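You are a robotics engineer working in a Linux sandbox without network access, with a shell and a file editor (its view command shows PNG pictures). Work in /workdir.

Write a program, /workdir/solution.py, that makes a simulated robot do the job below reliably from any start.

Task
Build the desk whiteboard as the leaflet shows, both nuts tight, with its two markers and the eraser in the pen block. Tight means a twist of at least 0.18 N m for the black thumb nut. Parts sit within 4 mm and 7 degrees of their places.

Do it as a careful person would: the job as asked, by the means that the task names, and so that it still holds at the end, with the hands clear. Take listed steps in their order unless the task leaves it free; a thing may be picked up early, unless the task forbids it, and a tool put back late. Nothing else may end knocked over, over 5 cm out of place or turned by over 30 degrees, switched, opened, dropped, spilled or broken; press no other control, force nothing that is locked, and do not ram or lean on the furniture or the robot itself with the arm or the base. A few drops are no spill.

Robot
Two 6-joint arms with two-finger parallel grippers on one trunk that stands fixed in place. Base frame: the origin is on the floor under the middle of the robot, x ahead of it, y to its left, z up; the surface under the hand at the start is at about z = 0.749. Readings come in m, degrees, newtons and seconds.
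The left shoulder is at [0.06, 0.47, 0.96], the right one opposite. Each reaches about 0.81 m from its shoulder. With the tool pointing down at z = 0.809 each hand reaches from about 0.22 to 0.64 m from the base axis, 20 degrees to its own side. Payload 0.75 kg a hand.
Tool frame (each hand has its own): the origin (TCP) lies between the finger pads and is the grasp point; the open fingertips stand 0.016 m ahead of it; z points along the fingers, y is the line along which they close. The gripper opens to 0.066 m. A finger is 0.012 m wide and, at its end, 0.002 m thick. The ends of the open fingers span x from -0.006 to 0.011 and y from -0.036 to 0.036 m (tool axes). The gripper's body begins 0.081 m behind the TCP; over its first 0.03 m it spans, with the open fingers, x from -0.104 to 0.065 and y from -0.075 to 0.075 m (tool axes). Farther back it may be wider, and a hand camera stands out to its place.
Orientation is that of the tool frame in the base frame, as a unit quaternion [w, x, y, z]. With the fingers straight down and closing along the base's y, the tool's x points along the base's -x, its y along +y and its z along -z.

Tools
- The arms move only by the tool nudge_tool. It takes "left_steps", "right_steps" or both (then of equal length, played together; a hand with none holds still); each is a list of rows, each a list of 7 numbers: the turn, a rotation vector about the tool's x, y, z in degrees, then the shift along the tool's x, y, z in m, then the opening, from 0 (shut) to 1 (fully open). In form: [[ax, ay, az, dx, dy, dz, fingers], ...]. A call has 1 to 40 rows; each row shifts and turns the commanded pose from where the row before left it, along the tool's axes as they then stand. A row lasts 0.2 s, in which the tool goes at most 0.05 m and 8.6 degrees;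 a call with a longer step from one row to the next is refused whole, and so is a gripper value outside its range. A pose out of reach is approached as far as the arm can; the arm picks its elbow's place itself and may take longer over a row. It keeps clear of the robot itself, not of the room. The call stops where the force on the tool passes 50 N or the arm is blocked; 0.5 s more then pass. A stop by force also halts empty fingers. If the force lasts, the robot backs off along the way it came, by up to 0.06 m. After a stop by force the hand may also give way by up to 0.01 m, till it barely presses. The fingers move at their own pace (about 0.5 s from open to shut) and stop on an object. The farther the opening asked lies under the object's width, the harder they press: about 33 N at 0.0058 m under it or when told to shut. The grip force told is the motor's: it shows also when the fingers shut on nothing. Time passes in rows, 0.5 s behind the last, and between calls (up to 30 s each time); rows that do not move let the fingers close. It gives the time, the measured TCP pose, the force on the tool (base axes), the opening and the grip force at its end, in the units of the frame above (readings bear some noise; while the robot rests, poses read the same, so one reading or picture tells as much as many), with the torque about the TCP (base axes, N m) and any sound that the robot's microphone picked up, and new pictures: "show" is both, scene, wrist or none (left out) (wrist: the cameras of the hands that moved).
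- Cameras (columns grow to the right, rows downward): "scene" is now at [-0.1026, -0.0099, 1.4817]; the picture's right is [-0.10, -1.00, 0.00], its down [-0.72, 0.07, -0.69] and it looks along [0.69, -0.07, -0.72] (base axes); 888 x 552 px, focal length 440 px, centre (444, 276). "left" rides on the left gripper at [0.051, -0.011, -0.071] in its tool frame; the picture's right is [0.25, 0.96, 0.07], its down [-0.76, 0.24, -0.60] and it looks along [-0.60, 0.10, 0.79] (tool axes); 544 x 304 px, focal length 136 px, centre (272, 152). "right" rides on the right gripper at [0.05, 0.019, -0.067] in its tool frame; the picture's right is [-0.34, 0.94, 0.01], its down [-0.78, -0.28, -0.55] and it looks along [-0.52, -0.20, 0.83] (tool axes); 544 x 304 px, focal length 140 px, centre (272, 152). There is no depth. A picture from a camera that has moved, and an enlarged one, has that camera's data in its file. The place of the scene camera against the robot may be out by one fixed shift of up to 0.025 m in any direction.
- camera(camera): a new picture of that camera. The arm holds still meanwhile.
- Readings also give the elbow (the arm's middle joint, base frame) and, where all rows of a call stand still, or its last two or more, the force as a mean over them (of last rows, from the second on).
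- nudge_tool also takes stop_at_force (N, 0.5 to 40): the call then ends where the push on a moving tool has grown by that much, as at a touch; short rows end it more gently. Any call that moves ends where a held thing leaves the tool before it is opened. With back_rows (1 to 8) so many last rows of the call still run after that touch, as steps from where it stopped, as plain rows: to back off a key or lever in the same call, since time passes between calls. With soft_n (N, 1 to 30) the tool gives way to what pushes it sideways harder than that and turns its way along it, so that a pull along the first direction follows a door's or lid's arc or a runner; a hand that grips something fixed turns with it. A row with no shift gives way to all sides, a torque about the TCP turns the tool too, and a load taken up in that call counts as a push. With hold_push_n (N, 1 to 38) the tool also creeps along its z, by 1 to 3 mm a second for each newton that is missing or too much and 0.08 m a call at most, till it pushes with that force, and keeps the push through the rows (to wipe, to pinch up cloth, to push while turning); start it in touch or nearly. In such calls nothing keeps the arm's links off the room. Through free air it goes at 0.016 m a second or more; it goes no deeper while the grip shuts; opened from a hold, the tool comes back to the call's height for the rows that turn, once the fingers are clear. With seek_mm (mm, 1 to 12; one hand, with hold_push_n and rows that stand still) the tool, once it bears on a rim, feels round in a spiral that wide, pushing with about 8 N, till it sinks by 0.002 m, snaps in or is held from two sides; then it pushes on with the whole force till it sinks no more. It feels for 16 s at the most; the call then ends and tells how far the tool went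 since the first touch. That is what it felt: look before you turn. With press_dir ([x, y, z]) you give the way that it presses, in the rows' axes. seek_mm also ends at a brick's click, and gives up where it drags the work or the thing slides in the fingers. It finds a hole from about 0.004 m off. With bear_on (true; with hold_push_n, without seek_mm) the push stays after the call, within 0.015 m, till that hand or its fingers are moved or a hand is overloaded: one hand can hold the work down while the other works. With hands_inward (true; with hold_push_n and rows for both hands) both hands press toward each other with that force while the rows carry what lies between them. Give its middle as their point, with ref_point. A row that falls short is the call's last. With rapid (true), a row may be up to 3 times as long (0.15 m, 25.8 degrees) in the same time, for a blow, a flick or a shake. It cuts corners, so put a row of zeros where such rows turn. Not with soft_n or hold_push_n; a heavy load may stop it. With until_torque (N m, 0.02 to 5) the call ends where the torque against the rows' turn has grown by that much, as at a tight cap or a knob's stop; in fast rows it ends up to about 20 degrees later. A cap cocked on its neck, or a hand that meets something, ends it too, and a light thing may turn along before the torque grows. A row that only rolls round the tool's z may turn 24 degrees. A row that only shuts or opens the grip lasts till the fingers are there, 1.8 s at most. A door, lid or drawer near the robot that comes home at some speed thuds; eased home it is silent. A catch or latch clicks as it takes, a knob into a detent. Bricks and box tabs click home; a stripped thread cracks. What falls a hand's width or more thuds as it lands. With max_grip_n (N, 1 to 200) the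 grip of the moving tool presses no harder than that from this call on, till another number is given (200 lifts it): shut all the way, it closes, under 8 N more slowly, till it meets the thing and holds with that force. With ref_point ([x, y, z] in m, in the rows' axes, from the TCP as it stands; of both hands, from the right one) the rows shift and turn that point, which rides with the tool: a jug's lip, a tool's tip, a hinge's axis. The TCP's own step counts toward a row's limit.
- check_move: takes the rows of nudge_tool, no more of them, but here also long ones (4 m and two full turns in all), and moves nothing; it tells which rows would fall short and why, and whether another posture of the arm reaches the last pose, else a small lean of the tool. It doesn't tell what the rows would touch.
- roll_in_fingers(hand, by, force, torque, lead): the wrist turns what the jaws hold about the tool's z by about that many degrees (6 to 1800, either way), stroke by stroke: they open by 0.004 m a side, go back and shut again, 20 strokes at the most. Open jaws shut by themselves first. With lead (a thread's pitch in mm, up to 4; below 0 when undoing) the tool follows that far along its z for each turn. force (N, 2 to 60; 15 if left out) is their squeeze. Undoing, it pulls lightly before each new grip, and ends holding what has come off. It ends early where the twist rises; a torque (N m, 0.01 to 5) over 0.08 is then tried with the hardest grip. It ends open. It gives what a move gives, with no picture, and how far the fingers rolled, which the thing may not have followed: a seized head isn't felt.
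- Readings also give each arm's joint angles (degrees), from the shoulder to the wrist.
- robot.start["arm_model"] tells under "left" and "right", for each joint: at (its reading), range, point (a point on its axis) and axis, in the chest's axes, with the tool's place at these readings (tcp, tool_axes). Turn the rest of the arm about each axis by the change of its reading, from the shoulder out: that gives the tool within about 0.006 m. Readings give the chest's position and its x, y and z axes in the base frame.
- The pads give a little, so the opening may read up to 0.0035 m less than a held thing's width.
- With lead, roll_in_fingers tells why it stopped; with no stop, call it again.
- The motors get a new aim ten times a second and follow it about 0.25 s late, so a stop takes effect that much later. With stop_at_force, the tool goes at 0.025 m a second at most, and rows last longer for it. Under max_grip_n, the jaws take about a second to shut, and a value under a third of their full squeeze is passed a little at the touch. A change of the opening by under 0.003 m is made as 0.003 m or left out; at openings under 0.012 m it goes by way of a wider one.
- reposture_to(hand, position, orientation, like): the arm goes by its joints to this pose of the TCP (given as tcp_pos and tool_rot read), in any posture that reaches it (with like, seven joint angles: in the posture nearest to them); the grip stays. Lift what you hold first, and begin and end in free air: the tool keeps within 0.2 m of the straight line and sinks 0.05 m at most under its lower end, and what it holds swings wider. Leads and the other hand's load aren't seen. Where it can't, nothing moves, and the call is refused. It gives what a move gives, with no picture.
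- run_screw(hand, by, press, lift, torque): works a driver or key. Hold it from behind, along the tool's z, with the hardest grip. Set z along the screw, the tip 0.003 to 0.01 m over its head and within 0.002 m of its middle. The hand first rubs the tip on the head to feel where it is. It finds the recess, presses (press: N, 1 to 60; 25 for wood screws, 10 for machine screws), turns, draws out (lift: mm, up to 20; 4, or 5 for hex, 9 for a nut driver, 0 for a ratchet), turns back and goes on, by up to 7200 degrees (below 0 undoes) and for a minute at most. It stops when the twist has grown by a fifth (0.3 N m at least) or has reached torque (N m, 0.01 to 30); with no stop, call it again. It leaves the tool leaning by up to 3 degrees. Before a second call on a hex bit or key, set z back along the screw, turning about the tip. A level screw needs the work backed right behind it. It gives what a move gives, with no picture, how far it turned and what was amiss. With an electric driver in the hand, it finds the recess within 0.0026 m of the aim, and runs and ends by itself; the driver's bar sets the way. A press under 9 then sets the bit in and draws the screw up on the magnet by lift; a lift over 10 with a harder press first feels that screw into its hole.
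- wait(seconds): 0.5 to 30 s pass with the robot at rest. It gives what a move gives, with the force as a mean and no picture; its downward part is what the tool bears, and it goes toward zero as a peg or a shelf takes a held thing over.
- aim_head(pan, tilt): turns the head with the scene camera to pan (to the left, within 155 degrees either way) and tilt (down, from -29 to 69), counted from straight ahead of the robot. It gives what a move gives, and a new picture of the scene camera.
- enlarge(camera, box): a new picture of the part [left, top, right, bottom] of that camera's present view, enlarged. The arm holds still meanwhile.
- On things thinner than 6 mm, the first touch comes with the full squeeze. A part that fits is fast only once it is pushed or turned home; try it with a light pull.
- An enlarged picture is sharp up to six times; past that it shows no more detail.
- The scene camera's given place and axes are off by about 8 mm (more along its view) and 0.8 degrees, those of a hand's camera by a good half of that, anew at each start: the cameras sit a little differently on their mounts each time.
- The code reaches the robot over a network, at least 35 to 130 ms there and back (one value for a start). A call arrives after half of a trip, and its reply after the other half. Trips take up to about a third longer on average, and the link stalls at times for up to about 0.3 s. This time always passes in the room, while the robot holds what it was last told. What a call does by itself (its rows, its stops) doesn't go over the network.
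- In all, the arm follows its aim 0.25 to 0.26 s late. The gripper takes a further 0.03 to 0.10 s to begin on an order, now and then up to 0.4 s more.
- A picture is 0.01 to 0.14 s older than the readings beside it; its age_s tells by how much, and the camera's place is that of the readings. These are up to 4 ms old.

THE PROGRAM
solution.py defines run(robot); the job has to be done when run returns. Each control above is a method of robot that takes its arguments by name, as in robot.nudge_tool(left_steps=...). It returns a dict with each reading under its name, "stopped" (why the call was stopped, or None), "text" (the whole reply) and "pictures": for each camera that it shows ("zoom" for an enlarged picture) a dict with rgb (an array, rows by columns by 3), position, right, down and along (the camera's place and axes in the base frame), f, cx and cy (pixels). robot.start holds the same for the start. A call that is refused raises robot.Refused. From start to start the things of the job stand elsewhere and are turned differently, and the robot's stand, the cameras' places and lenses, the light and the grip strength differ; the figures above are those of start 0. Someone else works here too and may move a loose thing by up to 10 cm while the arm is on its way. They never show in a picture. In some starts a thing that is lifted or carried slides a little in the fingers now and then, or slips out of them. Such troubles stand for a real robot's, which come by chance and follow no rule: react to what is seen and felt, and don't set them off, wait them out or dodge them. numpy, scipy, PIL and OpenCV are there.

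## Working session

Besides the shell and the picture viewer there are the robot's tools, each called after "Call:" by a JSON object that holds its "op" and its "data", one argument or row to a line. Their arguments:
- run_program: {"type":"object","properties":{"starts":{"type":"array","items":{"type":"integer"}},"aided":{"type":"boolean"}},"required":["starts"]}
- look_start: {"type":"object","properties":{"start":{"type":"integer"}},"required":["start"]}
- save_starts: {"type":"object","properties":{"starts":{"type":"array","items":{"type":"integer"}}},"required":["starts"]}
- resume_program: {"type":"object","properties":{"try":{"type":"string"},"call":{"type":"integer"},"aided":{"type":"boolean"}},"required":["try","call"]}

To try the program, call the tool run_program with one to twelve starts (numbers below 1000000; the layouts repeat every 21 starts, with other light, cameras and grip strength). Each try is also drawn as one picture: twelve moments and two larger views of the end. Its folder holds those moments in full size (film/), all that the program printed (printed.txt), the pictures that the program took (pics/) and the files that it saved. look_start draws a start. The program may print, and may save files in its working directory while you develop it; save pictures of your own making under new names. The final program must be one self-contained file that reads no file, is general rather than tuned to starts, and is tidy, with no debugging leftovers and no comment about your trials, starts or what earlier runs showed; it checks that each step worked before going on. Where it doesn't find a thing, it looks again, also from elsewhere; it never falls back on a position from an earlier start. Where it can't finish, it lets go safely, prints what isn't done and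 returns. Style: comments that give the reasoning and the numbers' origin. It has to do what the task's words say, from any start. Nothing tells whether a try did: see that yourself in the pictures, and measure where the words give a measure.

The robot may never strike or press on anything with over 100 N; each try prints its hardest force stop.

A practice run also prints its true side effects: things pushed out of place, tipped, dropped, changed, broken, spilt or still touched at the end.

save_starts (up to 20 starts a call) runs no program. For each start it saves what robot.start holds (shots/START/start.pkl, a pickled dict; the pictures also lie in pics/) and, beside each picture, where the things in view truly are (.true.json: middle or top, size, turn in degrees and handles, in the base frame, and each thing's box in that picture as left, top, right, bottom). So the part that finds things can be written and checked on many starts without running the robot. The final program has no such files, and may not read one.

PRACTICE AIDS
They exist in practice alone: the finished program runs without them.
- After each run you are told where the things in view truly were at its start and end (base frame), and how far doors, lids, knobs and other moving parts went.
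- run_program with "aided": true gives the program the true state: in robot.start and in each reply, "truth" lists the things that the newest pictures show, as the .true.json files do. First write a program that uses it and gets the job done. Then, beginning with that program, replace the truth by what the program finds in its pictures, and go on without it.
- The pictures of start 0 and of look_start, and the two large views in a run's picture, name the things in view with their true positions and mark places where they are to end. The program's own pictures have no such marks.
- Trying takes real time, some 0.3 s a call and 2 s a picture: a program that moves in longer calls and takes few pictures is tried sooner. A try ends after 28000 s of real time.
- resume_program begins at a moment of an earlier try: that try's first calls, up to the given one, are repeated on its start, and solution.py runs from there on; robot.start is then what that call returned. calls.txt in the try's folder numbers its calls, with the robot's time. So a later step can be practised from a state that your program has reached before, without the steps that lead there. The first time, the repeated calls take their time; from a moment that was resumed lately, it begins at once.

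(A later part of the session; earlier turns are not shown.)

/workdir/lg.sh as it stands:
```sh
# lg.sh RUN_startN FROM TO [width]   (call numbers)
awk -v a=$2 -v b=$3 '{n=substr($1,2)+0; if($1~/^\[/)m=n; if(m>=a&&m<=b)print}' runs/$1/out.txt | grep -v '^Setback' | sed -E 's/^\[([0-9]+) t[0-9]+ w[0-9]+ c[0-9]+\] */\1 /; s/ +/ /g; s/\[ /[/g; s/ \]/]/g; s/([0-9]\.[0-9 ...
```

```bash
cd /workdir && cat src/h_plan.py
```

```text
# ----------------------------------------------------------------------------
# Choosing grips. The frame stands at the edge of the arms' reach, so the hands
# have to lean, and a part can often not be built in with the grip (or the arm)
# that takes it up. It then changes hands in the air.
# ----------------------------------------------------------------------------
HOVER = 30.0          # a part is brought this high over where it goes in, and measured there
HANDS_APART = 14.0
SWING_STEP = 8        # degrees that a row turns a nut by
ROOMY, SNUG = 15.0, 9.0       # how much wider than a part the fingers are to take it, and to let it go
# Tool axes for closing along a part's x, y or z, before it is leant about that line.
CLOSING = {"x": rz(90 * DEG) @ ry(math.pi), "y": ry(math.pi), "z": rx(90 * DEG) @ ry(90 * DEG)}
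# How the open fingers may come round a part: extra opening; lean, tilt and yaw (degrees) against the square grip; cost.
# Where room or reach is short they lean by half a step, or come askew, and the part turns between them as they shut.
APPROACHES = [(ROOMY, 0, 0, 0, 0), (SNUG, 0, 0, 0, 1)] + [
    (SNUG, side * lean, side * tilt, side * yaw, cost) for lean, tilt, yaw, cost
    in ((0, 12, 0, 2), (7.5, 0, 0, 2), (7.5, 12, 0, 3), (0, 24, 0, 5), (0, 0, 33, 6), (7.5, 0, 33, 7)) for side in SIDES]
# A way to take a part up. The fingers shut at grip and then hold it at square, both in its frame; they come down
# at run_up (base frame) from there. Building is the cost of building the part in with that grip.
Taking = collections.namedtuple("Taking", "cost arm posture grip square width span opening building run_up lift")


class Grips:
    """The ways to hold a part: tool poses in its frame (turns x grips), with widths and costs."""

    def __init__(self, part):
        scale, rows = part.shape.scale, []
        for closing, width, point, cost in GRIP_POINTS[part.recipe]:
            # The cork's thin edges are taken deep, or a small slide would lose them. A shallow grip is for flat things.
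            depths = ((4 * (width == CORK), 0), (-3, 3))
            for lean, roll, (depth, dislike) in itertools.product(range(0, 360, 15), (0, math.pi), depths):
                T = pose(scale * np.array(point), CLOSING[closing] @ ry(lean * DEG) @ rz(roll)) @ pose(depth * EZ - PAD)
                rows.append((T, scale * width, cost + dislike, depth >= 0))
        T, self.width, self.cost, self.deep = (np.array(column) for column in zip(*rows))
        self.turns = np.array([turned_about(np.eye(4), part.shape.middle * EZ, R) for R in TURNS[part.recipe]])
        self.T = self.turns[:, None] @ T


def along_y(closing, width, z, ys, reach, cost=0.0):
    """Grip points along a part; one that is reach off the middle costs 1, as the weight then twists it."""
    return [(closing, width, (0, y, z), cost + (y / reach) ** 2) for y in ys]


GRIP_POINTS = {
    post_shape: [(c, 18, (0, 0, z), ((z - 110) / 60) ** 2) for c in "xy" for z in (45, 80, 110, 140, 175)],
    rail_shape: [p for c in "xz" for p in along_y(c, RAIL, RAIL / 2, (0, 20, 40, 65), 40)],
    cork_shape: along_y("x", 6, CORK - 11, (0, 25, 50, 75, 105), 50) + along_y("z", CORK, CORK / 2, (0, 20, 40, 60), 35),
    panel_shape: along_y("x", 6, PANEL - 11, (0, 25, 50, 75), 35),
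    bar_shape: along_y("x", 20, BAR / 2, (0, 15, 45, 70), 35) + along_y("z", BAR, BAR / 2, (0, 15, 45), 35, 1),
    sign_shape: (along_y("x", 12, 25, (0, 18, 34), 30) + along_y("x", 12, 29, (34,), 30, 1)
                 + along_y("z", 26, 23, (0, 12), 30, 0.5)),
    nut_shape: [("y", 26, (0, 0, 10.5), 0)],
    block_shape: (along_y("x", 36, 18, (0, 30, -30, 55, -55, 75, -75, 90, -90), 50)
                  + along_y("z", BLOCK, BLOCK / 2, (0, 36, 73), 50, 1)),      # between its holes
    marker_shape: [("y", 13.3, (0, 0, z), abs(z - 75) / 30) for z in (50, 78, 98)],
    eraser_shape: (along_y("x", 26, 22, (0, 18), 20) + along_y("y", 60, 22, (0,), 20, 2.5)
                   + along_y("z", 32, 16, (0, 18), 20, 0.5)),
}
# The turns that leave a part as good as it was.
ONE_WAY, TWO_WAYS = [np.eye(3)], [np.eye(3), rz(math.pi)]
FOUR_WAYS, ROUND = TWO_WAYS + [rx(math.pi), ry(math.pi)], [rz(k * 15 * DEG) for k in range(24)]
TURNS = {post_shape: ONE_WAY, rail_shape: FOUR_WAYS, cork_shape: FOUR_WAYS, panel_shape: FOUR_WAYS,
         bar_shape: TWO_WAYS, sign_shape: TWO_WAYS, nut_shape: ROUND, block_shape: ONE_WAY,
         marker_shape: ROUND, eraser_shape: TWO_WAYS}


def rate(arm, ways, gaps, fixed, flips=SIDES, least=1.5):
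    """Cost (inf: no good) and first posture of each way, which is a few tool poses along one movement."""
    shape, ways = ways.shape[:-3], ways.reshape((-1,) + ways.shape[-3:])
    gaps = np.broadcast_to(gaps, shape).ravel()
    best, first = np.full(len(ways), np.inf), np.zeros((len(ways), 6))
    for flip in flips:
        q = backward(arm.base, ways, flip)
        spare, room = ease(q).min(1), np.full(len(q), least + 12.0)
        swing = np.abs(np.diff(q, axis=1)).max((1, 2))
        left = np.flatnonzero((spare > 2) & (swing < 50 * DEG))
        for k in range(q.shape[1])[::-1]:
            boxes = arm_boxes(arm.base, q[left, k], gaps[left])
            extra = 0 if k else 4        # free travel ends at the first pose, some millimetres off
            room[left] = np.minimum(room[left], clearance(boxes, fixed, least + 12 + extra) - extra)
            left = left[room[left] > least]
        left = left[np.minimum(own_room(q[left, 0]), own_room(q[left, -1])) > 3]
        # The straighter the elbow, the more the joints' friction tells: under 30 degrees, by up to 8 mm.
        stretch = np.interp(q[left, :, 2].min(1) / DEG, (20, 30, 38), (14, 2.7, 0))
        cost = stretch + 12 / spare[left] + 5 / (room[left] - least + 1) + swing[left] + 0.3 * (flip < 0)
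        better = cost < best[left]
        best[left[better]], first[left[better]] = cost[better], q[left[better], 0]
    return best.reshape(shape), first.reshape(shape + (6,))


def best_swing(cell, nut, width):
    """The arm and the tool poses (nut's frame) of the clockwise stroke that gets on fastest, and its stand-off."""
    fixed, options = cell.obstacles(without=[nut]), []
    turns = poses(np.zeros(3), about(2, -np.arange(0, 360, SWING_STEP) * DEG))
    for arm, lean, flip in itertools.product(cell.arms, range(-90, 91, 15), SIDES):
        # Leaning fingers take hold higher up, or their lower corners would sweep the bar.
        T = turns @ pose((10.5 + 3.3 * math.sin(abs(lean) * DEG)) * EZ, CLOSING["y"] @ ry(lean * DEG)) @ pose(-PAD)
        cost, q = rate(arm, nut.T @ np.stack([back(T), T], 1), width, fixed, (flip,))
        at = backward(arm.base, nut.T @ T, flip)
        work, cost = effort(np.roll(at, -1, 0) - at), np.maximum(cost, np.roll(cost, -1))
        work = np.where((cost < 12) & (work < 90), work + 6 * cost, np.inf)
        # Shutting the fingers and coming to rest take as long as 150 mm of effort. A stroke has three steps or more.
        pace = ((150 + np.cumsum([np.roll(work, -k) for k in range(17)], 0)) / np.arange(1, 18)[:, None])[2:]
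        steps, k = best_of(pace)
        if pace[steps, k] < np.inf:
            options.append((pace[steps, k] + (lean / 20) ** 2, arm, np.roll(T, -k, 0)[:steps + 4], q[k]))
    if not options:
        raise Setback("no hand can turn the nut")
    return min(options, key=lambda option: option[0])[1:]


class Plan:
    """What each grip on a part is worth to each arm, for taking it up and for building it in."""

    def __init__(self, cell, job):
        self.cell, self.job, self.part = cell, job, job.part
        self.grips = grips = Grips(job.part)
        self.fixed = cell.obstacles(without=[job.part])
        self.own = placed(np.eye(4), job.part.shape.hulls)
        self.cost = np.where(clearance(hand_boxes(grips.T[0], grips.width + ROOMY), self.own) > 5, grips.cost, np.inf)
        # What a change of hands is expected to cost. On a nut there is no room for two hands at once.
        self.passing = np.inf if job.part.recipe is nut_shape else 8
        self.building = {arm: self.cost + self.rate_building(arm, grips.T, grips.width)[0].min(0) for arm in cell.arms}

    def stand_off(self, T, width):
        """Where the hand waits before these grips: far enough back for the errors of free travel."""
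        by = np.full(T.shape[:-2] + (1,), 42.0)
        for _ in range(4):
            by += 15 * (clearance(hand_boxes(back(T, by), width + ROOMY), self.own) < 12).reshape(by.shape)
        return back(T, by)

    def rate_building(self, arm, T, width, least=1.5):
        """Cost, first posture and the best of the job's ways to end (height over the seat, pitch)."""
        job, shape = self.job, T.shape[:-2]
        best, first, end = np.full(shape, np.inf), np.zeros(shape + (6,)), np.zeros(shape + (2,))
        away = inverse(T[0]) @ self.stand_off(T[0], width)
        for low, pitch, dislike in job.endings():
            way = [job.guide(h, low, pitch) @ T for h in np.linspace(job.depth + HOVER, low, 3 + int(job.depth / 50))]
            way = np.stack(way[:-1] + [way[-1] @ away, back(way[-1], 20), way[-1]], -3)
            cost, q = rate(arm, way, np.minimum(width + SNUG, OPEN), self.fixed, least=least)
            better = cost + dislike < best
            best[better], first[better], end[better] = cost[better] + dislike, q[better], (low, pitch)
        good = best < np.inf
        if good.any():
            best[good] += self.blindness(arm, T[good], first[good])
        return best, first, end

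    def blindness(self, arm, T, q):
        """The cost of not seeing the keys go in.

        The arm may hide them from the scene camera. For the hand's camera they may lie behind the part, or out of view."""
        job, eye, boxes = self.job, self.cell.eye.T[:3, 3], arm_boxes(arm.base, q, 20)
        hidden = np.array([clearance(boxes, sight_lines(eye, key[None], 1), 1) < -3
                           for key in job.keys(job.seat(job.depth + 20))]).T
        keys, cameras = job.keys(np.eye(4)), T @ arm.mount
        shown = np.array([arm.camera.lens.shows(apply(arm.camera.T @ view, keys), 15) for view in inverse(cameras)])
        behind = np.interp(unit(cameras[:, None, :3, 3] - keys)[..., 2], (0.88, 0.96), (0, 1))
        return (np.where(shown, 1.5, 6) * hidden + 1.5 * behind).mean(1)

    def takings(self):
        """The ways to take the part up, the cheapest first."""
        grips, found = self.grips, self.scoopings()
        away = inverse(grips.T[0]) @ self.stand_off(grips.T[0], grips.width)
        for roomy, lean, tilt, yaw, dislike in APPROACHES:
            if found and min(taking.cost for taking in found) < dislike + 3:
                break
            square = self.part.T @ grips.T @ turned_about(np.eye(4), PAD, ry(lean * DEG))
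            pads, T = (square @ pose(PAD))[..., :3, 3], square @ turned_about(np.eye(4), PAD, rx(tilt * DEG))
            T = poses(pads - pads @ rz(-yaw * DEG), np.broadcast_to(rz(yaw * DEG), T[..., :3, :3].shape)) @ T
            cosine = np.minimum((T[..., :3, 1] * square[..., :3, 1]).sum(-1), 1)
            span = (grips.width + 14 * np.sqrt(1 - cosine ** 2)) / cosine      # a fingertip is 14 mm wide
            way, opening = np.stack([T @ away, up(T, self.job.lift), back(T, 15), T], -3), np.minimum(span + roomy, OPEN)
            extra = self.cost + np.where(span < OPEN - 5, dislike, np.inf) + self.tried(T)
            T, square = inverse(self.part.T) @ (T, square)
            for arm in self.cell.arms:
                cost, q = rate(arm, way, opening, self.fixed)
                cost += extra
                found += [Taking(cost[k], arm, q[k], T[k], square[k], grips.width[k[1]], span[k], opening[k],
                                 self.building[arm][k[1]], np.zeros(3), self.job.lift)
                          for k in zip(cost.argmin(0), itertools.count()) if cost[k] < np.inf]
        return sorted(found, key=lambda taking: taking.cost)

    def tried(self, T):
        """The cost of tool poses at which the fingers have failed before."""
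        return sum(4 * (np.abs((T - failed) * [50, 50, 50, 1]).max((-1, -2)) < 20) for failed in self.part.bad_grips)

    def scoopings(self):
        """The ways to take up a fallen panel, which is too wide for the fingers.

        One finger slides under an edge that has air beneath it; the panel tips up square to them as they rise."""
        part, rows, opening = self.part, [], 50.0
        if not lies_flat(part, part.T):
            return []
        top, half = np.sign(part.T[2, 0]) * EX, part.shape.high - part.shape.middle
        for inward, aside, roll, tilt, under in itertools.product(
                (EY, -EY, EZ, -EZ), (0, 0.3, -0.3, 0.6, -0.6), (0, math.pi), np.arange(25, 60, 8) * DEG, (12, 8, 5, 3)):
            along, reach = np.cross(top, inward), under / math.tan(tilt) + 3
            edge = pose(part.shape.middle + half * (aside * along - inward), np.column_stack([along, top, inward]))
            grip = edge @ pose((0, -half[0] - under, reach), rx(tilt)) @ pose((0, opening / 2, -TIPS), rz(roll))
            square = edge @ pose((under / math.sin(tilt) + 5 - TIPS) * EZ, rz(roll))
            # The farther the fingers are from the middle, the more the weight twists the panel in them.
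            dislike = 20 / under + (tilt / 0.6) ** 2 + (norm(edge[:3, 3] - part.shape.middle) / 55) ** 2
            rows.append((grip, square, part.T[:3, :3] @ inward * -(reach + 10), 2 * half @ np.abs(inward), dislike))
        grip, square, run_up, across, dislike = (np.array(column) for column in zip(*rows))
        T, found = part.T @ grip, []
        lift = self.job.lift + across * np.maximum(-T[:, 2, 2], 0)
        # The lower finger may touch the ground, and its tip is 2 mm thinner than its box.
        way = up(np.stack([back(shifted(T, run_up)), up(T, lift[:, None]), shifted(T, run_up), T], 1), 3.5)
        for arm in self.cell.arms:
            cost, q = rate(arm, way, opening, self.fixed)
            cost += dislike + self.tried(T)
            found += [Taking(cost[k], arm, q[k], grip[k], square[k], 2 * half[0], opening - ROOMY, opening, np.inf, run_up[k], lift[k])
                      for k in np.argsort(cost)[:12] if cost[k] < np.inf]
        return found

    def outlook(self, holder=None):
        """What the whole job will roughly cost, or the rest of it from the grip of that arm."""
        changed = min(cost.min() for cost in self.building.values()) + self.passing
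        if holder:
            return min(changed, self.rate_building(holder, self.grips.turns @ inverse(self.part.local), holder.gap)[0].min())
        return min((taking.cost + min(taking.building, changed) for taking in self.takings()), default=np.inf)

    def meeting(self, giver, held, width, worth):
        """The best hand-over from these grips: (cost, which of them, taker's grip, width, both postures)."""
        taker = giver.twin
        good = np.flatnonzero(self.grips.deep & (worth < worth.min() + 5))
        turn, grip = (k.ravel() for k in np.meshgrid(range(len(self.grips.turns)), good))
        T, widths = self.grips.T[turn, grip], self.grips.width[grip]
        leaving = joined([hand_boxes(back(held, by), width + ROOMY) for by in (0, 25, 50)])
        apart = np.minimum(*(clearance(hand_boxes(back(T, by), widths + ROOMY), leaving, 40) for by in (0, 35)))
        order = np.argsort(np.where(apart > HANDS_APART, worth[grip] + 40 / np.maximum(apart, 1), np.inf))
        for k in order[:min(6, (apart > HANDS_APART).sum())]:
            found = self.meeting_place(giver, taker, (held, T[k]), (width + ROOMY, widths[k] + ROOMY))
            if found:
                return 4 + worth[grip[k]] + 40 / apart[k] + 0.3 * found[0], T[k], widths[k], found[1:]
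        return np.inf, None, None, None

    def meeting_place(self, giver, taker, grips, gaps, count=1200):
        # High over the desk, between the arms, in any attitude.
        R = Rotation.random(count, RANDOM).as_matrix()
        middle = RANDOM.uniform((360, -80, 1030), (470, 80, 1150), (count, 3))
        H = poses(middle - R @ (grips[0] + grips[1])[:3, 3] / 2, R)
        # A long part is measured best when it lies across the scene camera's view.
        along = H[:, :3, np.argmax(self.part.shape.high - self.part.shape.low)]
        cost, postures = 4 * (along * unit(middle - self.cell.eye.T[:3, 3])).sum(1) ** 2, []
        for arm, G, gap in zip((giver, taker), grips, gaps):
            way = [H @ G, H @ self.stand_off(G, gap - ROOMY)]
            own, q = rate(arm, np.stack(way if arm is giver else way[::-1], -3), gap, self.fixed, least=25)
            # Turning the forearm over takes time, and a hand that points up hides nothing but strains nothing either.
            cost, postures = cost + own + 0.3 * np.abs(q[:, 3]) + 0.1 * np.abs(q[:, 5]), postures + [q]
            keep = np.isfinite(cost)
            H, cost, postures = H[keep], cost[keep], [q[keep] for q in postures]
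        for k in np.argsort(cost)[:8]:
            a, b = (arm_boxes(arm.base, q[k], gap) for arm, q, gap in zip((giver, taker), postures, gaps))
            if clearance(a, b)[0] > HANDS_APART and clearance(placed(H[k], self.part.shape.hulls), self.fixed)[0] > 25:
                return cost[k], postures[0][k], postures[1][k]
        return None

    def onward(self, arm, held, width, patient):
        """A hand-over that leads on from a grip; if patient, also by way of a grip that is then handed back."""
        found = self.meeting(arm, held, width, self.building[arm.twin])
        worth = self.cost + RANDOM.uniform(0, 2, len(self.cost))
        for _ in range(12 if patient and found[0] == np.inf else 0):
            cost, *between = self.meeting(arm, held, width, worth)
            if cost < np.inf:
                cost += self.onward(arm.twin, *between[:2], False)[0]
            if cost < found[0]:
                found = (cost, *between)
            worth = self.cost + RANDOM.uniform(0, 4, len(self.cost))
        return found

    def first_grip(self):
        """The least cost of getting the part to its place, and the taking that leads there."""
        takings = self.takings()
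        options = [(np.inf, None)] + [(taking.cost + taking.building, taking) for taking in takings]
        direct = min(option[0] for option in options)  #DEV
        for patient in (False, True) if self.passing < np.inf else ():
            least = 6.5 + min(b.min() for b in self.building.values()) + 7 * patient
            # Thinking takes time too, so the farther down the list, the more a taking has to promise.
            for n, taking in enumerate(takings[:4 if patient else 200]):
                if taking.cost + least + n / 15 < min(option[0] for option in options):
                    options.append((taking.cost + self.onward(taking.arm, taking.square, taking.width, patient)[0], taking))
        cost, taking = min(options, key=lambda option: option[0])
        if takings and not taking:
            self.passing += 20
        self.cell.robot.say("  plan", self.part.name, "direct %.1f take %.1f" % (direct, takings[0].cost if takings else np.inf), "build", np.array([b.min() for b in self.building.values()]), "best %.1f" % cost, *((taking.arm.name, apply(taking.grip, PAD), "z", taking.grip[:3, 2], "y", taking.grip[:3, 1], "span %.0f" % taking.span) if taking else ()))  #DEV
        return cost, taking
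```

```bash
cd /workdir && for a in "133 209" "118 223" "119 151"; do set -- $a; echo "== $1"; sh lg.sh 042_start$1 $2 $(($2+75)) 130 | grep -v 'spot\|usual\|survey look\| foot ' | tail -n +4 | head -17; done
```

```text
== 133
209 hand over [9.1 -0. 174.7] z [-0.8 0. -0.5] y [0. -1. -0.] [[-45.0, 34.0, 71.0, -79.0, 54.0, -124.0], [23.0, 32.0, 54.0, 62.0, 
209 DROP post after 95 at [-51. 269. 139.]
211 SETBACK the left arm was stopped: the held thing left the tool heed:1051 < send:1017 < follow:1071 < travel:1119 < go:1427 < h
221 gone bar 0.3 194 0.29
221 search bar m 36.1 s 0.7 True [-65. 185. 16.] up [-0. -0. 1.]
221 search post m 18.6 s 0.4 False lean [-91. 344. 29.] up [0.0 1. -0.0]
228 search post m 0.3 s 0.4 False lean [-238. 390. -1.] up [0.1 -0.9 0.0]
233 search post m 4.6 s 0.3 False lean [-83. 380. 107.] up [-0.0 -0.1 0.9]
237 crept
240 search post m 3.6 s 0.5 False lean [60. -76. 22.] up [-0.0 0.9 -0.1]
244 search post m 1.9 s 0.4 False lean [-59. -114. 26.] up [-0.0 1. -0.0]
248 search post m 4.2 s 0.5 False lean [-267. -373. 6.] up [0.0 -1. -0.0]
252 search post m 3.8 s 0.5 False [-172. -208. 110.] up [0. 0. 1.]
256 crept
259 search post m 1.7 s 0.4 False [-273. 183. 100.] up [0. -0. 1.]
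263 crept
266 search post m 3.0 s 0.5 False [55. -97. 125.] up [0. 0. 1.]
== 118
223 hand over [0. 9.1 181.1] z [-0. -0.8 -0.5] y [1. 0. -0.] [[-59.0, 13.0, 77.0, 6.0, 46.0, -19.0], [47.0, -3.0, 91.0, 21.0, 37.0
223 DROP post after 120 at [46. 356. 244.]
225 SETBACK the left arm was stopped: the held thing left the tool heed:1051 < send:1017 < follow:1071 < travel:1119 < go:1427 < h
236 search post m 14.9 s 0.2 False lean [106. 206. 7.] up [0.1 -1. -0.0]
241 search post m 2.9 s 0.3 False lean [71. -473. 4.] up [0.9 0.1 0.0]
245 search post m 1.3 s 0.5 False lean [120. 139. 100.] up [0.0 -0. 1.]
247 !! nudge_tool ['heard: thud']
249 crept
252 search post m 5.2 s 0.5 False lean [-97. 391. 10.] up [0.9 0.1 0.0]
255 crept
258 search post m 6.4 s 0.5 False lean [118. 256. 100.] up [0.0 0.0 1.]
263 search post m 3.7 s 0.5 False lean [-258. -328. 7.] up [-0.0 1. 0.0]
267 search post m 1.4 s 0.4 False [108. -184. 9.] up [-0.1 0.9 0.]
271 crept
274 search post m 6.6 s 0.5 False [-270. 407. -0.] up [0.1 -0.9 -0.]
277 crept
280 search post m 4.0 s 0.5 False lean [114. 394. 105.] up [0.0 0.0 1.]
== 119
151 DROP post after 142 at [-66. 339. 263.]
153 SETBACK the left arm was stopped: the held thing left the tool heed:1051 < send:1017 < follow:1071 < travel:1119 < go:1427 < b
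164 search post m 5.9 s 0.4 False lean [21. 510. 6.] up [-0.0 1. -0.0]
168 crept
171 search post m 1.2 s 0.5 False lean [-52. 38. 125.] up [0.0 0.0 1.]
175 crept
178 search post m 0.9 s 0.4 False lean [-70. 385. 7.] up [1. 0.0 0.]
182 crept
185 search post m 3.6 s 0.6 False [-278. -352. 100.] up [0. -0. 1.]
190 search post m 4.0 s 0.5 False lean [-260. 261. 100.] up [0.0 0. 1.]
195 search post m 4.9 s 0.5 False [57. -151. 25.] up [1. 0.0 0.]
198 crept
201 search post m 3.4 s 0.4 False lean [-276. -220. 100.] up [-0. 0.1 0.9]
206 search post m 3.6 s 0.5 False [-278. 206. 100.] up [-0. 0. 1.]
213 search post m 3.3 s 0.5 False lean [-286. 270. 4.] up [-0.1 0.9 -0.0]
220 search post m 7.1 s 0.5 False [-51. 151. 25.] up [-1. -0.0 -0.]
225 search post m 4.2 s 0.5 False lean [-4. -484. 100.] up [0.0 0.0 1.]
```

```bash
cd /workdir && sed -n '/^class Backdrop/,$p' src/g_finding.py; grep -n "DESK" src/*.py | cut -c1-170
```

```text
class Backdrop:
    """A panorama that is kept to compare later ones with."""

    def __init__(self, picture):
        self.rgb, self.row = picture.rgb.astype(np.uint8), picture.centre[1]

    def changes(self, picture):
        """Where that one differs by more than the grain, which the median measures."""
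        earlier = np.roll(self.rgb, round(picture.centre[1] - self.row), 0).astype(np.float32)
        change = np.abs(cv2.blur(np.log((picture.rgb + 8) / (earlier + 8)), (5, 5))).max(2)
        changed = cv2.medianBlur((change > 0.015 + 2.5 * np.median(change)).astype(np.uint8), 5)
        return cv2.morphologyEx(changed, cv2.MORPH_CLOSE, np.ones((9, 9), np.uint8))


class Clues:
    """The colours and edges in a picture, outside of the things that are known already.

    With a backdrop they are those of a fallen part instead: wherever the picture has changed, also on top of things."""

    BINS = 12
    SIDES = unit(np.array([v for v in itertools.product((-3, -1, 1, 3), repeat=3) if np.abs(v).sum() < 6]))

    def __init__(self, cell, picture, known, backdrop=None):
        self.picture, self.fallen, eye = picture, bool(backdrop), picture.camera.T[:3, 3]
        spots = cell.spot(*np.mgrid[-210:100:15, -370:380:15, 1:2].reshape(3, -1))
        spots = spots[picture.shows(spots) & unhidden(eye, spots, known)]
        if len(spots) > 25:
            picture.camera.cast = np.median(tones(picture.sample(picture.project(spots)[0])), axis=0)
        self.tones = tones(cv2.blur(picture.smooth, (3, 3))) - picture.camera.cast
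        self.covered = np.pad(np.zeros(picture.size[::-1] - 2, np.uint8), 1, constant_values=2)
        for body in known:
            for hull in body.shape.hulls[body in (cell.board, cell.foot):]:      # parts may lie on their plates
                uv, depth = picture.project(hull_corners(body.T, grown(hull, 0.7)))
                if depth.min() > 10:
                    cv2.fillConvexPoly(self.covered, cv2.convexHull(np.rint(uv).astype(np.int32)), 1 + (body is not cell.board))
        self.fresh = backdrop.changes(picture) if backdrop else np.ones_like(self.covered)
        self.distances = None

    def edge_distances(self):
        """For each direction of an edge, how far every pixel is from one."""
        if self.distances is None:
            image = cv2.GaussianBlur(self.picture.smooth, (0, 0), 0.8)
            dx, dy = (cv2.Sobel(image, cv2.CV_32F, *order) for order in ((1, 0), (0, 1)))
            limit = 8 * (3.5 + 2.5 * self.picture.grain)
            found = cv2.Canny((8 * dx).astype(np.int16), (8 * dy).astype(np.int16), limit, 2 * limit, L2gradient=True)
            v, u = np.nonzero(found & (self.covered < 2) & cv2.dilate(self.fresh, np.ones((5, 5), np.uint8)))
            slope = np.angle(-((dx[v, u] + 1j * dy[v, u]) ** 2).sum(1)) / (2 * math.pi) * self.BINS
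            self.distances = np.zeros((self.BINS,) + found.shape, np.float32)
            for k in range(self.BINS):
                near = np.abs((slope - k + self.BINS / 2) % self.BINS - self.BINS / 2) < 0.95
                plain = np.ones_like(found)
                plain[v[near], u[near]] = 0
                self.distances[k] = cv2.distanceTransform(plain, cv2.DIST_L2, 3)
        return self.distances

    def pixels(self, q):
        lens, depth = self.picture, np.maximum(q[2], 1)
        u, v = (np.clip(float(lens.f) * q[k] / depth + float(lens.centre[k] + 0.5), 0, lens.size[k] - 1).astype(np.int32)
                for k in (0, 1))
        return v * int(lens.size[0]) + u

    def in_camera(self, T, points, shift=1):
        C = (inverse(self.picture.camera.T) @ T)[:, :3].astype(np.float32)
        return C.transpose(1, 0, 2) @ np.column_stack([points, np.full(len(points), shift)]).T.astype(np.float32)

    def colour_map(self, part):
        """1 where a pixel has the part's colour, -1 where it has another, 0 where something known is in the way."""
        limits = np.array(COLOURS[part.name], float)
        match = cv2.inRange(self.tones, limits[::2], limits[1::2])
        match = cv2.morphologyEx(cv2.medianBlur(match, 3), cv2.MORPH_CLOSE, np.ones((7, 7), np.uint8))
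        return np.where(self.covered, 0, np.where(match & self.fresh, 1, -1)).astype(np.int8).ravel()

    def colour(self, colours, T, points):
        return colours[self.pixels(self.in_camera(T, points))].mean(1)

    def edges(self, T, pieces, shown, blur):
        """For each pose, how much more often than by chance these edge pieces have an edge within about blur mm."""
        q, d = self.in_camera(T, pieces[:, :3]), self.in_camera(T, pieces[:, 3:6], 0)
        across = np.array([d[i] * q[j] - d[j] * q[i] for i, j in ((1, 2), (2, 0), (0, 1))])
        q += across * (pieces[:, 7].astype(np.float32) / np.sqrt((across * across).sum(0) + 1e-6))
        k = (np.arctan2(-across[0], across[1]) * (self.BINS / math.pi) + (self.BINS + 0.5)).astype(np.int32) % self.BINS
        pixels = self.pixels(q)
        off = self.edge_distances().reshape(self.BINS, -1)[k, pixels] / (float(blur * self.picture.f) / np.maximum(q[2], 1) + 0.5)
        side = (np.einsum("nji,nj->ni", T[:, :3, :3], self.picture.camera.T[:3, 3] - T[:, :3, 3]) @ self.SIDES.T).argmax(1)
        return ((1 / (1 + off ** 2) ** 2 - 0.25) * (shown[side] & (self.covered.ravel()[pixels] < 2))).mean(1)

    def resting_poses(self, cell, part, colours, area, R, period):
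        """Poses on a grid over the area, fine enough for no edge to be more than about 2 mm off."""
        hull, found = core(part), []
        xy = np.mgrid[area[0]:area[1]:3.0, area[2]:area[3]:3.0].reshape(2, -1).T
        on_plate, on_board = ((np.abs(xy - b.shape.hulls[0, :2] / cell.scale) < b.shape.hulls[0, 3:5] / cell.scale).all(1)
                              for b in (cell.foot, cell.board))
        middles = cell.spot(*xy.T, PLATE * on_plate + BOARD * (on_board - 1.0))
        middles += EZ * (((hull[:3] - part.shape.corners) @ R[2]).max() + 12 * self.fallen)
        middles = middles[colours[self.pixels(self.in_camera(np.eye(4)[None], middles))[0]] >= 0]
        ends = hull[:3] + np.outer((-0.8, -0.3, 0.3, 0.8), hull[3:] * (np.arange(3) == hull[3:].argmax()))
        for yaw in np.arange(0, period * DEG, 4 / np.linalg.norm((R * hull[3:])[:2])):
            T = poses(middles - rz(yaw) @ R @ hull[:3], np.broadcast_to(rz(yaw) @ R, (len(middles), 3, 3)))
            found.append(T[self.colour(colours, T, ends) > 0.2].astype(np.float32))
        return np.vstack(found)

    def candidates(self, cell, part, area):
        """For each face that the part may rest on, level or leaning: the few poses that the picture favours most."""
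        hull, colours = core(part), self.colour_map(part)
        pieces = made(plain_post_shape, cell.scale).pieces if part.recipe is post_shape else part.shape.pieces
        taken = joined([boxes_of([b for b in cell.resting() if b is not cell.board]),
                        placed(cell.board.T, surroundings(cell.scale)[1:5]),
                        *(arm_boxes(arm.root, arm.q, arm.gap, None, 10) for arm in cell.arms)])
        inside = inner_points(part, 0.8, 24)
        odds = 1 / np.sqrt(pieces[:, 14])
        pieces = pieces[RANDOM.choice(len(pieces), 200, p=odds / odds.sum())]
        shown = np.array([~part.shape.hides(1e4 * side, pieces[:, :3], -0.06) for side in self.SIDES]) | (pieces[:, 7] != 0)
        for R, period in RESTS[part.recipe]:
            T = self.resting_poses(cell, part, colours, area, R, period)
            globals().get("COUNTS", []).append(len(T))  #DEV
            if not len(T):
                continue
            for few, keep in ((30, 10000), (120, 1500)):
                score = [self.edges(T[k:k + 2000], pieces[:few], shown[:, :few], 3.5) for k in range(0, len(T), 2000)]
                T = T[np.argsort(-np.concatenate(score))[:keep]]
            T = T[clearance(placed(T, hull[None]), taken, 1) > -5 - 12 * self.fallen]
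            for leaning in (0, 1) if len(T) else ():
                T = self.apart(T.astype(float), part, 3, 24)
                free = leaning * self.fallen
                steps = np.r_[1, 1, free, turn_per_mm(hull) * np.maximum(np.abs(R[2]), 1.5 * leaning)]
                for blur in free * (9, 9, 9, 9, 7, 7, 7, 7, 5, 5, 5, 5) + leaning * (4, 4, 3, 3) + (3, 2, 2, 1.5, 1.5):
                    move = RANDOM.normal(size=(16, len(T), 6)) * steps * 0.45 * blur * (RANDOM.random((16, len(T), 6)) < 0.6)
                    move[0] = 0
                    turn = Rotation.from_rotvec(move[..., 3:].reshape(-1, 3)).as_matrix().reshape(16, -1, 3, 3)
                    tried = shifted(T @ poses(hull[:3] - turn @ hull[:3], turn), move[..., :3]).reshape(-1, 4, 4)
                    score = self.edges(tried, pieces, shown, blur) + 0.1 * self.colour(colours, tried, inside)
                    T = tried.reshape(16, -1, 4, 4)[score.reshape(16, -1).argmax(0), range(len(T))]
                T = T[np.argsort(-score.reshape(16, -1).max(0))]
                if leaning or not self.fallen:
                    yield leaning, self.apart(T, part, 5, 4)

    @staticmethod
    def apart(T, part, by, count):
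        spots, kept = T[:, :3, :3] @ part.shape.corners.T + T[:, :3, 3:], []
        left = np.arange(len(T))
        while len(left) and len(kept) < count:
            kept.append(left[0])
            left = left[np.linalg.norm(spots[left] - spots[left[0]], axis=1).max(1) > by]
        return T[kept]


def come_to_rest(cell, part, eye, heap):
    """One picture leaves the distance open: slide the part along the line of sight till something bears it.

    That may be a thing of the heap; these count a little smaller, as the part may as well lie close beside them."""
    floors = cell.scale * spans((-200, -105, 335, 365, 0, 4), (-195, -181, -210, -130, 0, 5))      # of the holders
    floors = np.vstack([surroundings(cell.scale)[0], cell.board.shape.hulls[[0, 5, 6]], cell.foot.shape.hulls[0], floors])
    bearers = joined([placed(cell.board.T, floors)] + [placed(body.T, grown(body.shape.hulls, -2)) for body in heap])
    T = shifted(np.tile(part.T, (200, 1, 1)), np.linspace(-30, 30, 200)[:, None] * unit(part.middle - eye))
    free = np.flatnonzero(clearance(placed(T, part.shape.hulls), bearers, 2) > -0.15)
    if len(free):
        part.T = T[free[-1]]


def depth_doubt(body, eye, mm):
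    """Covariance of a shift along the line of sight."""
    sight = np.r_[mm * unit(body.middle - eye.T[:3, 3]), 0, 0, 0]
    return np.outer(sight, sight)


def best_pose(part, guesses, pictures, others, prior, tries=4):
    """Fit the part from each of the guesses, and leave it at the best; prior(part) is the doubt of a guess."""
    results = []
    for T in guesses:
        part.T = T
        fit = Fit(pictures, [part], others, {part: prior(part)}, tries=tries, rounds=2 + (tries > 4), spacing=5)
        merit = fit.merit(chance=0.45)
        # Most parts stand as they will in the end, so any other attitude has to fit clearly better.
        results.append((merit - 0.6 * math.sqrt(abs(merit)) * (part.T[2, 2] < 0.6), fit, part.T))
    globals().get("MERITS", []).append([(round(r[0], 1), round(r[1].support()[0], 2)) for r in results])  #DEV
    merit, fit, part.T = max(results, key=lambda result: result[0])
    return merit, fit


def lying_doubt(part, mm, leaning=1):
    """Covariance of a part whose corners may be so many mm off."""
    turns = mm * turn_per_mm(core(part)) / DEG * np.maximum(np.abs(part.T[2, :3]), leaning)
    return doubt_about(part, part.T @ pose(core(part)[:3]), spread(mm, turns))


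def lookalikes(part, T):
    turns = [STANDING] + LOOKALIKES.get(part.recipe, [])
    return [T @ turned_about(np.eye(4), part.shape.middle if part.recipe is eraser_shape else core(part)[:3] * EZ, R)
            for R in turns]


def best_match(cell, part, clues, area, heap):
    """Of the poses that these clues suggest, the one that fits best: (merit, support, pose, whether it leans)."""
    best, picture, known = (0, 0, part.T, True), clues.picture, cell.occluders()
    for leaning, guesses in clues.candidates(cell, part, area):
        guesses = [T for guess in guesses for T in lookalikes(part, guess)]
        best_pose(part, guesses, [picture], known, lambda p: lying_doubt(p, 1.5, leaning))
        if clues.fallen:
            come_to_rest(cell, part, picture.camera.T[:3, 3], heap)
        merit, fit = best_pose(part, lookalikes(part, part.T), [picture], known, lambda p: lying_doubt(p, 2.5, leaning), 8)
        come_to_rest(cell, part, picture.camera.T[:3, 3], heap if clues.fallen or part.T[2, 2] < 0.6 else [])
        if clues.fallen and clues.colour(clues.colour_map(part), part.T[None], inner_points(part, 0.8, 60))[0] < 0.2:
            continue                     # the fit has strayed to what was there before
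        merit *= 1 - 0.2 * leaning       # the freedom to lean would improve any fit a little
        globals().get("TRACE", []).append((leaning, clues.fallen, round(merit, 1), round(fit.support()[0], 2), np.rint(part.middle)))  #DEV
        best = max(best, (merit, fit.least_support(part), part.T, bool(leaning)), key=lambda match: match[0])
        if fit.support()[0] > 0.72 and merit > 6:
            break
    return best


def search(cell, part, picture, area, backdrop=None):
    """Put the part where the picture most likely shows it in that area; tells whether it does show there."""
    part.found = False
    known, heap = cell.occluders(), [body for body in cell.resting() if backdrop and body.name != part.name]
    matches = [best_match(cell, part, Clues(cell, picture, known), area, heap)]
    if backdrop:
        clues = Clues(cell, picture, [body for body in known if body not in heap], backdrop)
        matches.append(best_match(cell, part, clues, DESK, heap))
    merit, support, part.T, part.sways = max(matches, key=lambda match: match[0])
    part.found = merit > (8 if part.recipe is post_shape else 2.2) and support > 0.42
    cell.robot.say("  search", part.name, "m %.1f s %.2f" % (merit, support), part.found, "lean" * part.sways, np.rint(apply(inverse(cell.board.T), part.middle) / cell.scale), "up", part.T[:3, 2])  #DEV
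    return part.found


def colour_share(cell, part, T, picture):
    """How much of the part, if it had this pose, would show in its colour."""
    points, limits = apply(T, inner_points(part, 0.75, 300)), np.array(COLOURS[part.name])
    seen = picture.shows(points) & unhidden(picture.camera.T[:3, 3], points, [b for b in cell.things() if b is not part])
    found = tones(picture.sample(picture.project(points)[0])) - picture.camera.cast
    return (((found > limits[::2] - 0.02) & (found < limits[1::2] + 0.02)).all(1) & seen).sum() / max(seen.sum(), 1)


def evident(cell, part, fit):
    """Whether a fit has found the part itself: print, grain and shadows have edges as well, but not its colour."""
    cell.robot.say("    evident %.2f %.2f colour %.2f" % (fit.support(part)[0], fit.least_support(part), colour_share(cell, part, part.T, fit.probes[0].picture) if fit.probes else -1))  #DEV
    return (fit.support(part)[0] > (0.52 if fit.least_support(part) > 0.45 else 0.72)
            and (part.recipe is post_shape or colour_share(cell, part, part.T, fit.probes[0].picture) > 0.5))


def area_about(cell, part, by):
    x, y, _ = apply(inverse(cell.board.T), part.middle) / cell.scale
    return x - by, x + by, y - by, y + by


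def foot_guesses(picture, most):
    """Where the foot may lie, turned by at most so many degrees: it is the one dark oblong on the desk."""
    grid = np.moveaxis(np.mgrid[200:900:4, -560:560:4, 775:776], 0, -1)[:, :, 0]
    shade = tones(picture.sample(picture.project(grid)[0]))[..., 2]
    yaws, contrast = np.arange(-most, most + 1, 2) * DEG, []
    in_reach = picture.shows(grid, 60) & (np.abs(grid - grid.mean((0, 1)))[..., :2] < (260, 390)).all(-1)
    for yaw in yaws:
        xy = np.moveaxis(np.mgrid[-180:181:4, -180:181:4], 0, -1) @ rz(yaw)[:2, :2]
        out = np.concatenate([xy, -xy], -1) - (66, 146, 66, 146)
        masks = [out.max(-1) < -6] + [(out[..., k] > 0) & (out.max(-1) < 18) for k in range(4)]
        inside, *rims = (cv2.filter2D(shade, -1, mask / mask.sum()) for mask in masks)
        contrast.append((np.min(rims, axis=0) + np.mean(rims, axis=0) / 2 - 1.5 * inside) * in_reach)
    contrast = np.array(contrast)
    for _ in range(4):
        k, i, j = best_of(-contrast)
        contrast[max(k - 6, 0):k + 7, max(i - 8, 0):i + 8, max(j - 8, 0):j + 8] = 0
        yield grid[i, j, :2], rz(yaws[k])


def follow_foot(cell, picture=None):
    """The foot only lies on the board: a few newtons slide it, and a knock may swing it far round."""
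    def support(mm, degrees, tries):
        return Fit([picture], [foot], cell.occluders(), {foot: sliding(mm, degrees)}, tries=tries, spacing=6).support()[0]

    foot, before = cell.foot, cell.foot.T
    picture = picture or cell.snap(cell.eye, around(corners(foot), 10))
    found = [(support(3, 1.2, 12), foot.T)]
    if found[0][0] < 0.5:
        foot.T = before
        picture = cell.snap(cell.eye, around(corners(foot), 130))
        for xy, R in [(before[:2, 3], before[:3, :3]), *foot_guesses(picture, 60)]:
            foot.T = pose((*xy, before[2, 3]), R)
            support(12, 4, 30)
            found.append((support(3, 1.2, 12) - 0.05, foot.T))
    best, foot.T = max(found, key=lambda option: option[0])
    cell.robot.say("    foot", tw(before, foot.T)[[0, 1, 5]], tw(cell.board.T, foot.T)[[0, 1, 5]], *("%.2f" % f[0] for f in found))  #DEV
    if best < 0.35:
        foot.T = before
        raise Setback("the foot is not to be made out")


def find_board(cell):
    """Find the foot; the board's own edges then place the scene camera against it."""
    picture, told, fixtures = cell.snap(cell.eye), cell.eye.T, [cell.foot, cell.board]
    for xy, R in foot_guesses(picture, 30):
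        cell.board.T = pose((*xy, 749 + BOARD), R)
        cell.eye.T = told
        for seen, share in (([cell.foot], 1), ([cell.foot], 0.5), (fixtures, 0.4), (fixtures, 0.2)):
            # Turning the camera about the foot keeps the foot, which is placed already, where it is in the picture.
            doubt = doubt_about(cell.eye, cell.foot.T, spread(7, [1.5, 1.5, 3.5])) + depth_doubt(cell.foot, cell.eye, 35)
            fit = Fit([picture], seen, fixtures, {cell.eye: share ** 2 * doubt}, tries=30, spacing=4)
        cell.robot.say("  board", xy, fit.support())  #DEV
        if fit.support()[0] > 0.5:
            cell.board.found = True
            return
    raise Setback("the framing board with the foot is not to be seen")


def panorama(cell):
    """The whole desk, put together from six enlarged pictures."""
    lens = cell.eye.lens
    wide, high = (lens.size // 3).tolist()
    top = int(np.clip(lens.project(cell.spot(-40, 0, 20))[0][1] - high, 0, high))
    tiles = [[cell.robot.enlarge(camera="scene", box=[u, v, u + wide, v + high])["pictures"]["zoom"]
              for u in (0, wide, 2 * wide)] for v in (top, top + high)]
    return Picture({**tiles[0][0], "rgb": np.vstack([np.hstack([t["rgb"] for t in row]) for row in tiles])}, cell.eye)


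def look_over(cell, picture):
    """See that the loose parts still lie where they did, and look for those that don't."""
    loose, known = [p for p in cell.parts if p.parent is cell.board], cell.occluders()
    for part in loose:
        if part.found:
            before = part.local
            fit = Fit([picture], [part], known, {part: lying_doubt(part, 0.6)}, tries=3, rounds=2, spacing=5)
            part.local = before
            if fit.least_support(part) < 0.36 and fit.support()[1] > 15:
                part.lose()
                part.backdrop = part.backdrop or cell.backdrop
                cell.robot.say("  gone", part.name, "%.2f %d" % fit.support(), "%.2f" % fit.least_support(part))  #DEV
    for part in loose:
        if not part.found:
            # Posts mirror the desk and have no colour of their own: far from their last place, much passes for one.
            last = part.local
            search(cell, part, picture, area_about(cell, part, 190) if part.recipe is post_shape else DESK, part.backdrop)
            if not part.found or part.is_mirage():
                part.found, part.local = False, last
    cell.backdrop = Backdrop(picture)


def look_again(cell):
    picture = panorama(cell)
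    cell.follow_board(picture)
    follow_foot(cell, picture)
    look_over(cell, picture)


def first_look(cell):
    find_board(cell)
    picture, fixtures = panorama(cell), cell.things()
    Fit([picture], fixtures, fixtures, {cell.eye: doubt_about(cell.eye, cell.foot.T, spread(2, 0.5))}, spacing=6)
    cell.parts = [Part(name, recipe, cell.scale, cell.board) for name, recipe in KIT]
    for part in cell.parts:
        part.T = pose(cell.spot(0, 350, 0))       # the search for the posts begins round their holders
    for _ in range(2):
        look_over(cell, picture)
    for part in cell.parts:
        if part.recipe is post_shape and not part.found:
            part.haunts = [pose(cell.spot(x, 350, 0)) for x in (40, -40)]
    cell.robot.fitlog("first", Fit([picture], cell.things(), cell.things(), {}, tries=1), [picture], big=True)  #DEV


def look_at(cell, points, part=None):
    """Bring a hand's camera close to these points, on another side than the scene camera and out of its way."""
    middle, eye, options = points.mean(0), cell.eye.T[:3, 3], []
    rays, others = sight_lines(eye, points[:8], 12), [b for b in cell.resting() if b is not part]
    for arm in cell.arms:
        q = cell.viewpoints(arm, middle, (110, 210), 32, 1200)
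        q = q[np.argsort(np.abs(q - arm.planned).max(1))[:30]]
        places = (forward(arm.base, q) @ arm.camera.local)[:, :3, 3]
        for posture, place, room in zip(q, places, clearance(arm_boxes(arm.base, q, OPEN), rays)):
            cost = (4 * (1 - unhidden(place, points, others).mean()) + 1.5 * (room < 0) + norm(place - middle) / 100
                    + 2 * (unit(place - middle) @ unit(eye - middle)) ** 2 + 0.5 * np.abs(posture - arm.planned).max())
            options.append((cost + max(38 - posture[2] / DEG, 0) / 10, arm, posture))
    if not options:
        raise Setback("no hand's camera gets near enough")
    _, arm, posture = min(options, key=lambda option: option[0])
    cell.park(arm.twin)
    arm.opening = OPEN
    cell.go(arm, posture)
    cell.robot.tag = "look"  #DEV
    cell.survey({}, [(arm.camera, None)])
    return arm


def inspect(cell, part):
    """Measure a loose part from two sides, which also shows the way round that it lies."""
    arm = look_at(cell, corners(part), part)
    views = [(cell.eye, around(corners(part), 10)), (arm.camera, around(corners(part), 22), 3)]
    size = part.shape.high - part.shape.low
    if part.recipe in (post_shape, rail_shape):
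        ends = apply(part.T, part.shape.middle + np.outer(SIDES, (size / 2 - 15) * (size == size.max())))
        end = ends[0] if part.recipe is post_shape else min(ends, key=lambda end: norm(end - arm.camera.T[:3, 3]))
        views.append((arm.camera, around(end, 25), 4))
    pictures, others = cell.still_pictures(views), cell.occluders()

    def fitted(guesses):
        merit, fit = best_pose(part, guesses, pictures, others, lambda p: lying_doubt(p, 2) + depth_doubt(p, cell.eye, 5), 8)
        cell.robot.fitlog("inspect " + part.name, fit, pictures, "%s least %.3f hand %.3f %s" % ([int(m[0]) for m in MERITS[-1]], fit.least_support(part), fit.support(part, arm.camera)[0], tw(before, part.T)))  #DEV
        # From so near even a nut shows a dozen edge pieces more than chance would; a dark corner shows two or three.
        return min(fit.least_support(part), fit.support(part, arm.camera)[0]) * (merit > 5)

    def depths(camera, steps):
        # Lying higher or lower on other things, it would look the same from that camera.
        return [shifted(part.T, by * unit(camera.T[:3, 3] - part.middle)) for by in steps]

    before, leaning, guesses = part.T, part.sways, depths(cell.eye, (-22, -11, 11, 22, 33))
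    support = fitted(lookalikes(part, before))
    if leaning or support < 0.55:
        guesses, area = guesses + [part.T], area_about(cell, part, 40)
        for picture in pictures[:2]:
            if search(cell, part, picture, area):
                guesses += depths(picture.camera, (0, 11, 22, 33))
        fitted(guesses)
        support = fitted(lookalikes(part, part.T))
    if support < 0.44:
        part.T = before
        part.mirages.append(part.middle)
        part.lose()
        raise Setback(f"the {part.name} is not where it was seen")
    part.found, part.haunts, part.backdrop = True, [], cell.backdrop


def seek(cell, part, views):
    """Look for a part with the hands' cameras, first where the scene camera can't see."""
    spots = cell.spot(*np.mgrid[DESK[0] + 50:DESK[1] - 30:20, DESK[2] + 40:DESK[3] - 30:20, 8:9].reshape(3, -1))
    spots = spots[clearance(placed(poses(spots, np.tile(STANDING, (len(spots), 1, 1))), np.zeros((1, 6))),
                            cell.obstacles()) > 5]
    worth = 1.0 + 30 * ~unhidden(cell.eye.T[:3, 3], spots, cell.resting() + [cell.DECK])
    for spot in part.mirages:
        worth += 200 * (np.linalg.norm((spots - spot)[:, :2], axis=1) < 40)
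    close = np.linalg.norm(spots[:, None] - spots, axis=2) < 70
    for _ in range(views):
        near = close[np.argmax(close @ worth)]
        targets = spots[RANDOM.choice(len(spots), 16, p=near * worth / (near @ worth))]
        worth[near] *= 0.3
        try:
            arm = look_at(cell, targets)
            picture = cell.snap(arm.camera, around(targets, np.ptp(part.shape.corners, axis=0).max() / 2), 3)
            shown = picture.shows(spots, 25) & unhidden(arm.camera.T[:3, 3], spots, cell.occluders())
            if search(cell, part, picture, DESK) and not part.is_mirage():
                inspect(cell, part)
                break
            part.found, worth[shown] = False, 0.01 * worth[shown]
        except Stopped:
            raise
        except Setback:
            part.found = False
    for arm in cell.arms:
        cell.park(arm)
src/g_finding.py:26:DESK = (-300, 170, -480, 480)      # where parts may lie (x0, x1, y0, y1): 10 cm round the board, or to the desk's edge
src/g_finding.py:282:        matches.append(best_match(cell, part, clues, DESK, heap))
src/g_finding.py:393:            search(cell, part, picture, area_about(cell, part, 190) if part.recipe is post_shape else DESK, part.backdrop)
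src/g_finding.py:484:    spots = cell.spot(*np.mgrid[DESK[0] + 50:DESK[1] - 30:20, DESK[2] + 40:DESK[3] - 30:20, 8:9].reshape(3, -1))
src/g_finding.py:499:            if search(cell, part, picture, DESK) and not part.is_mirage():
```

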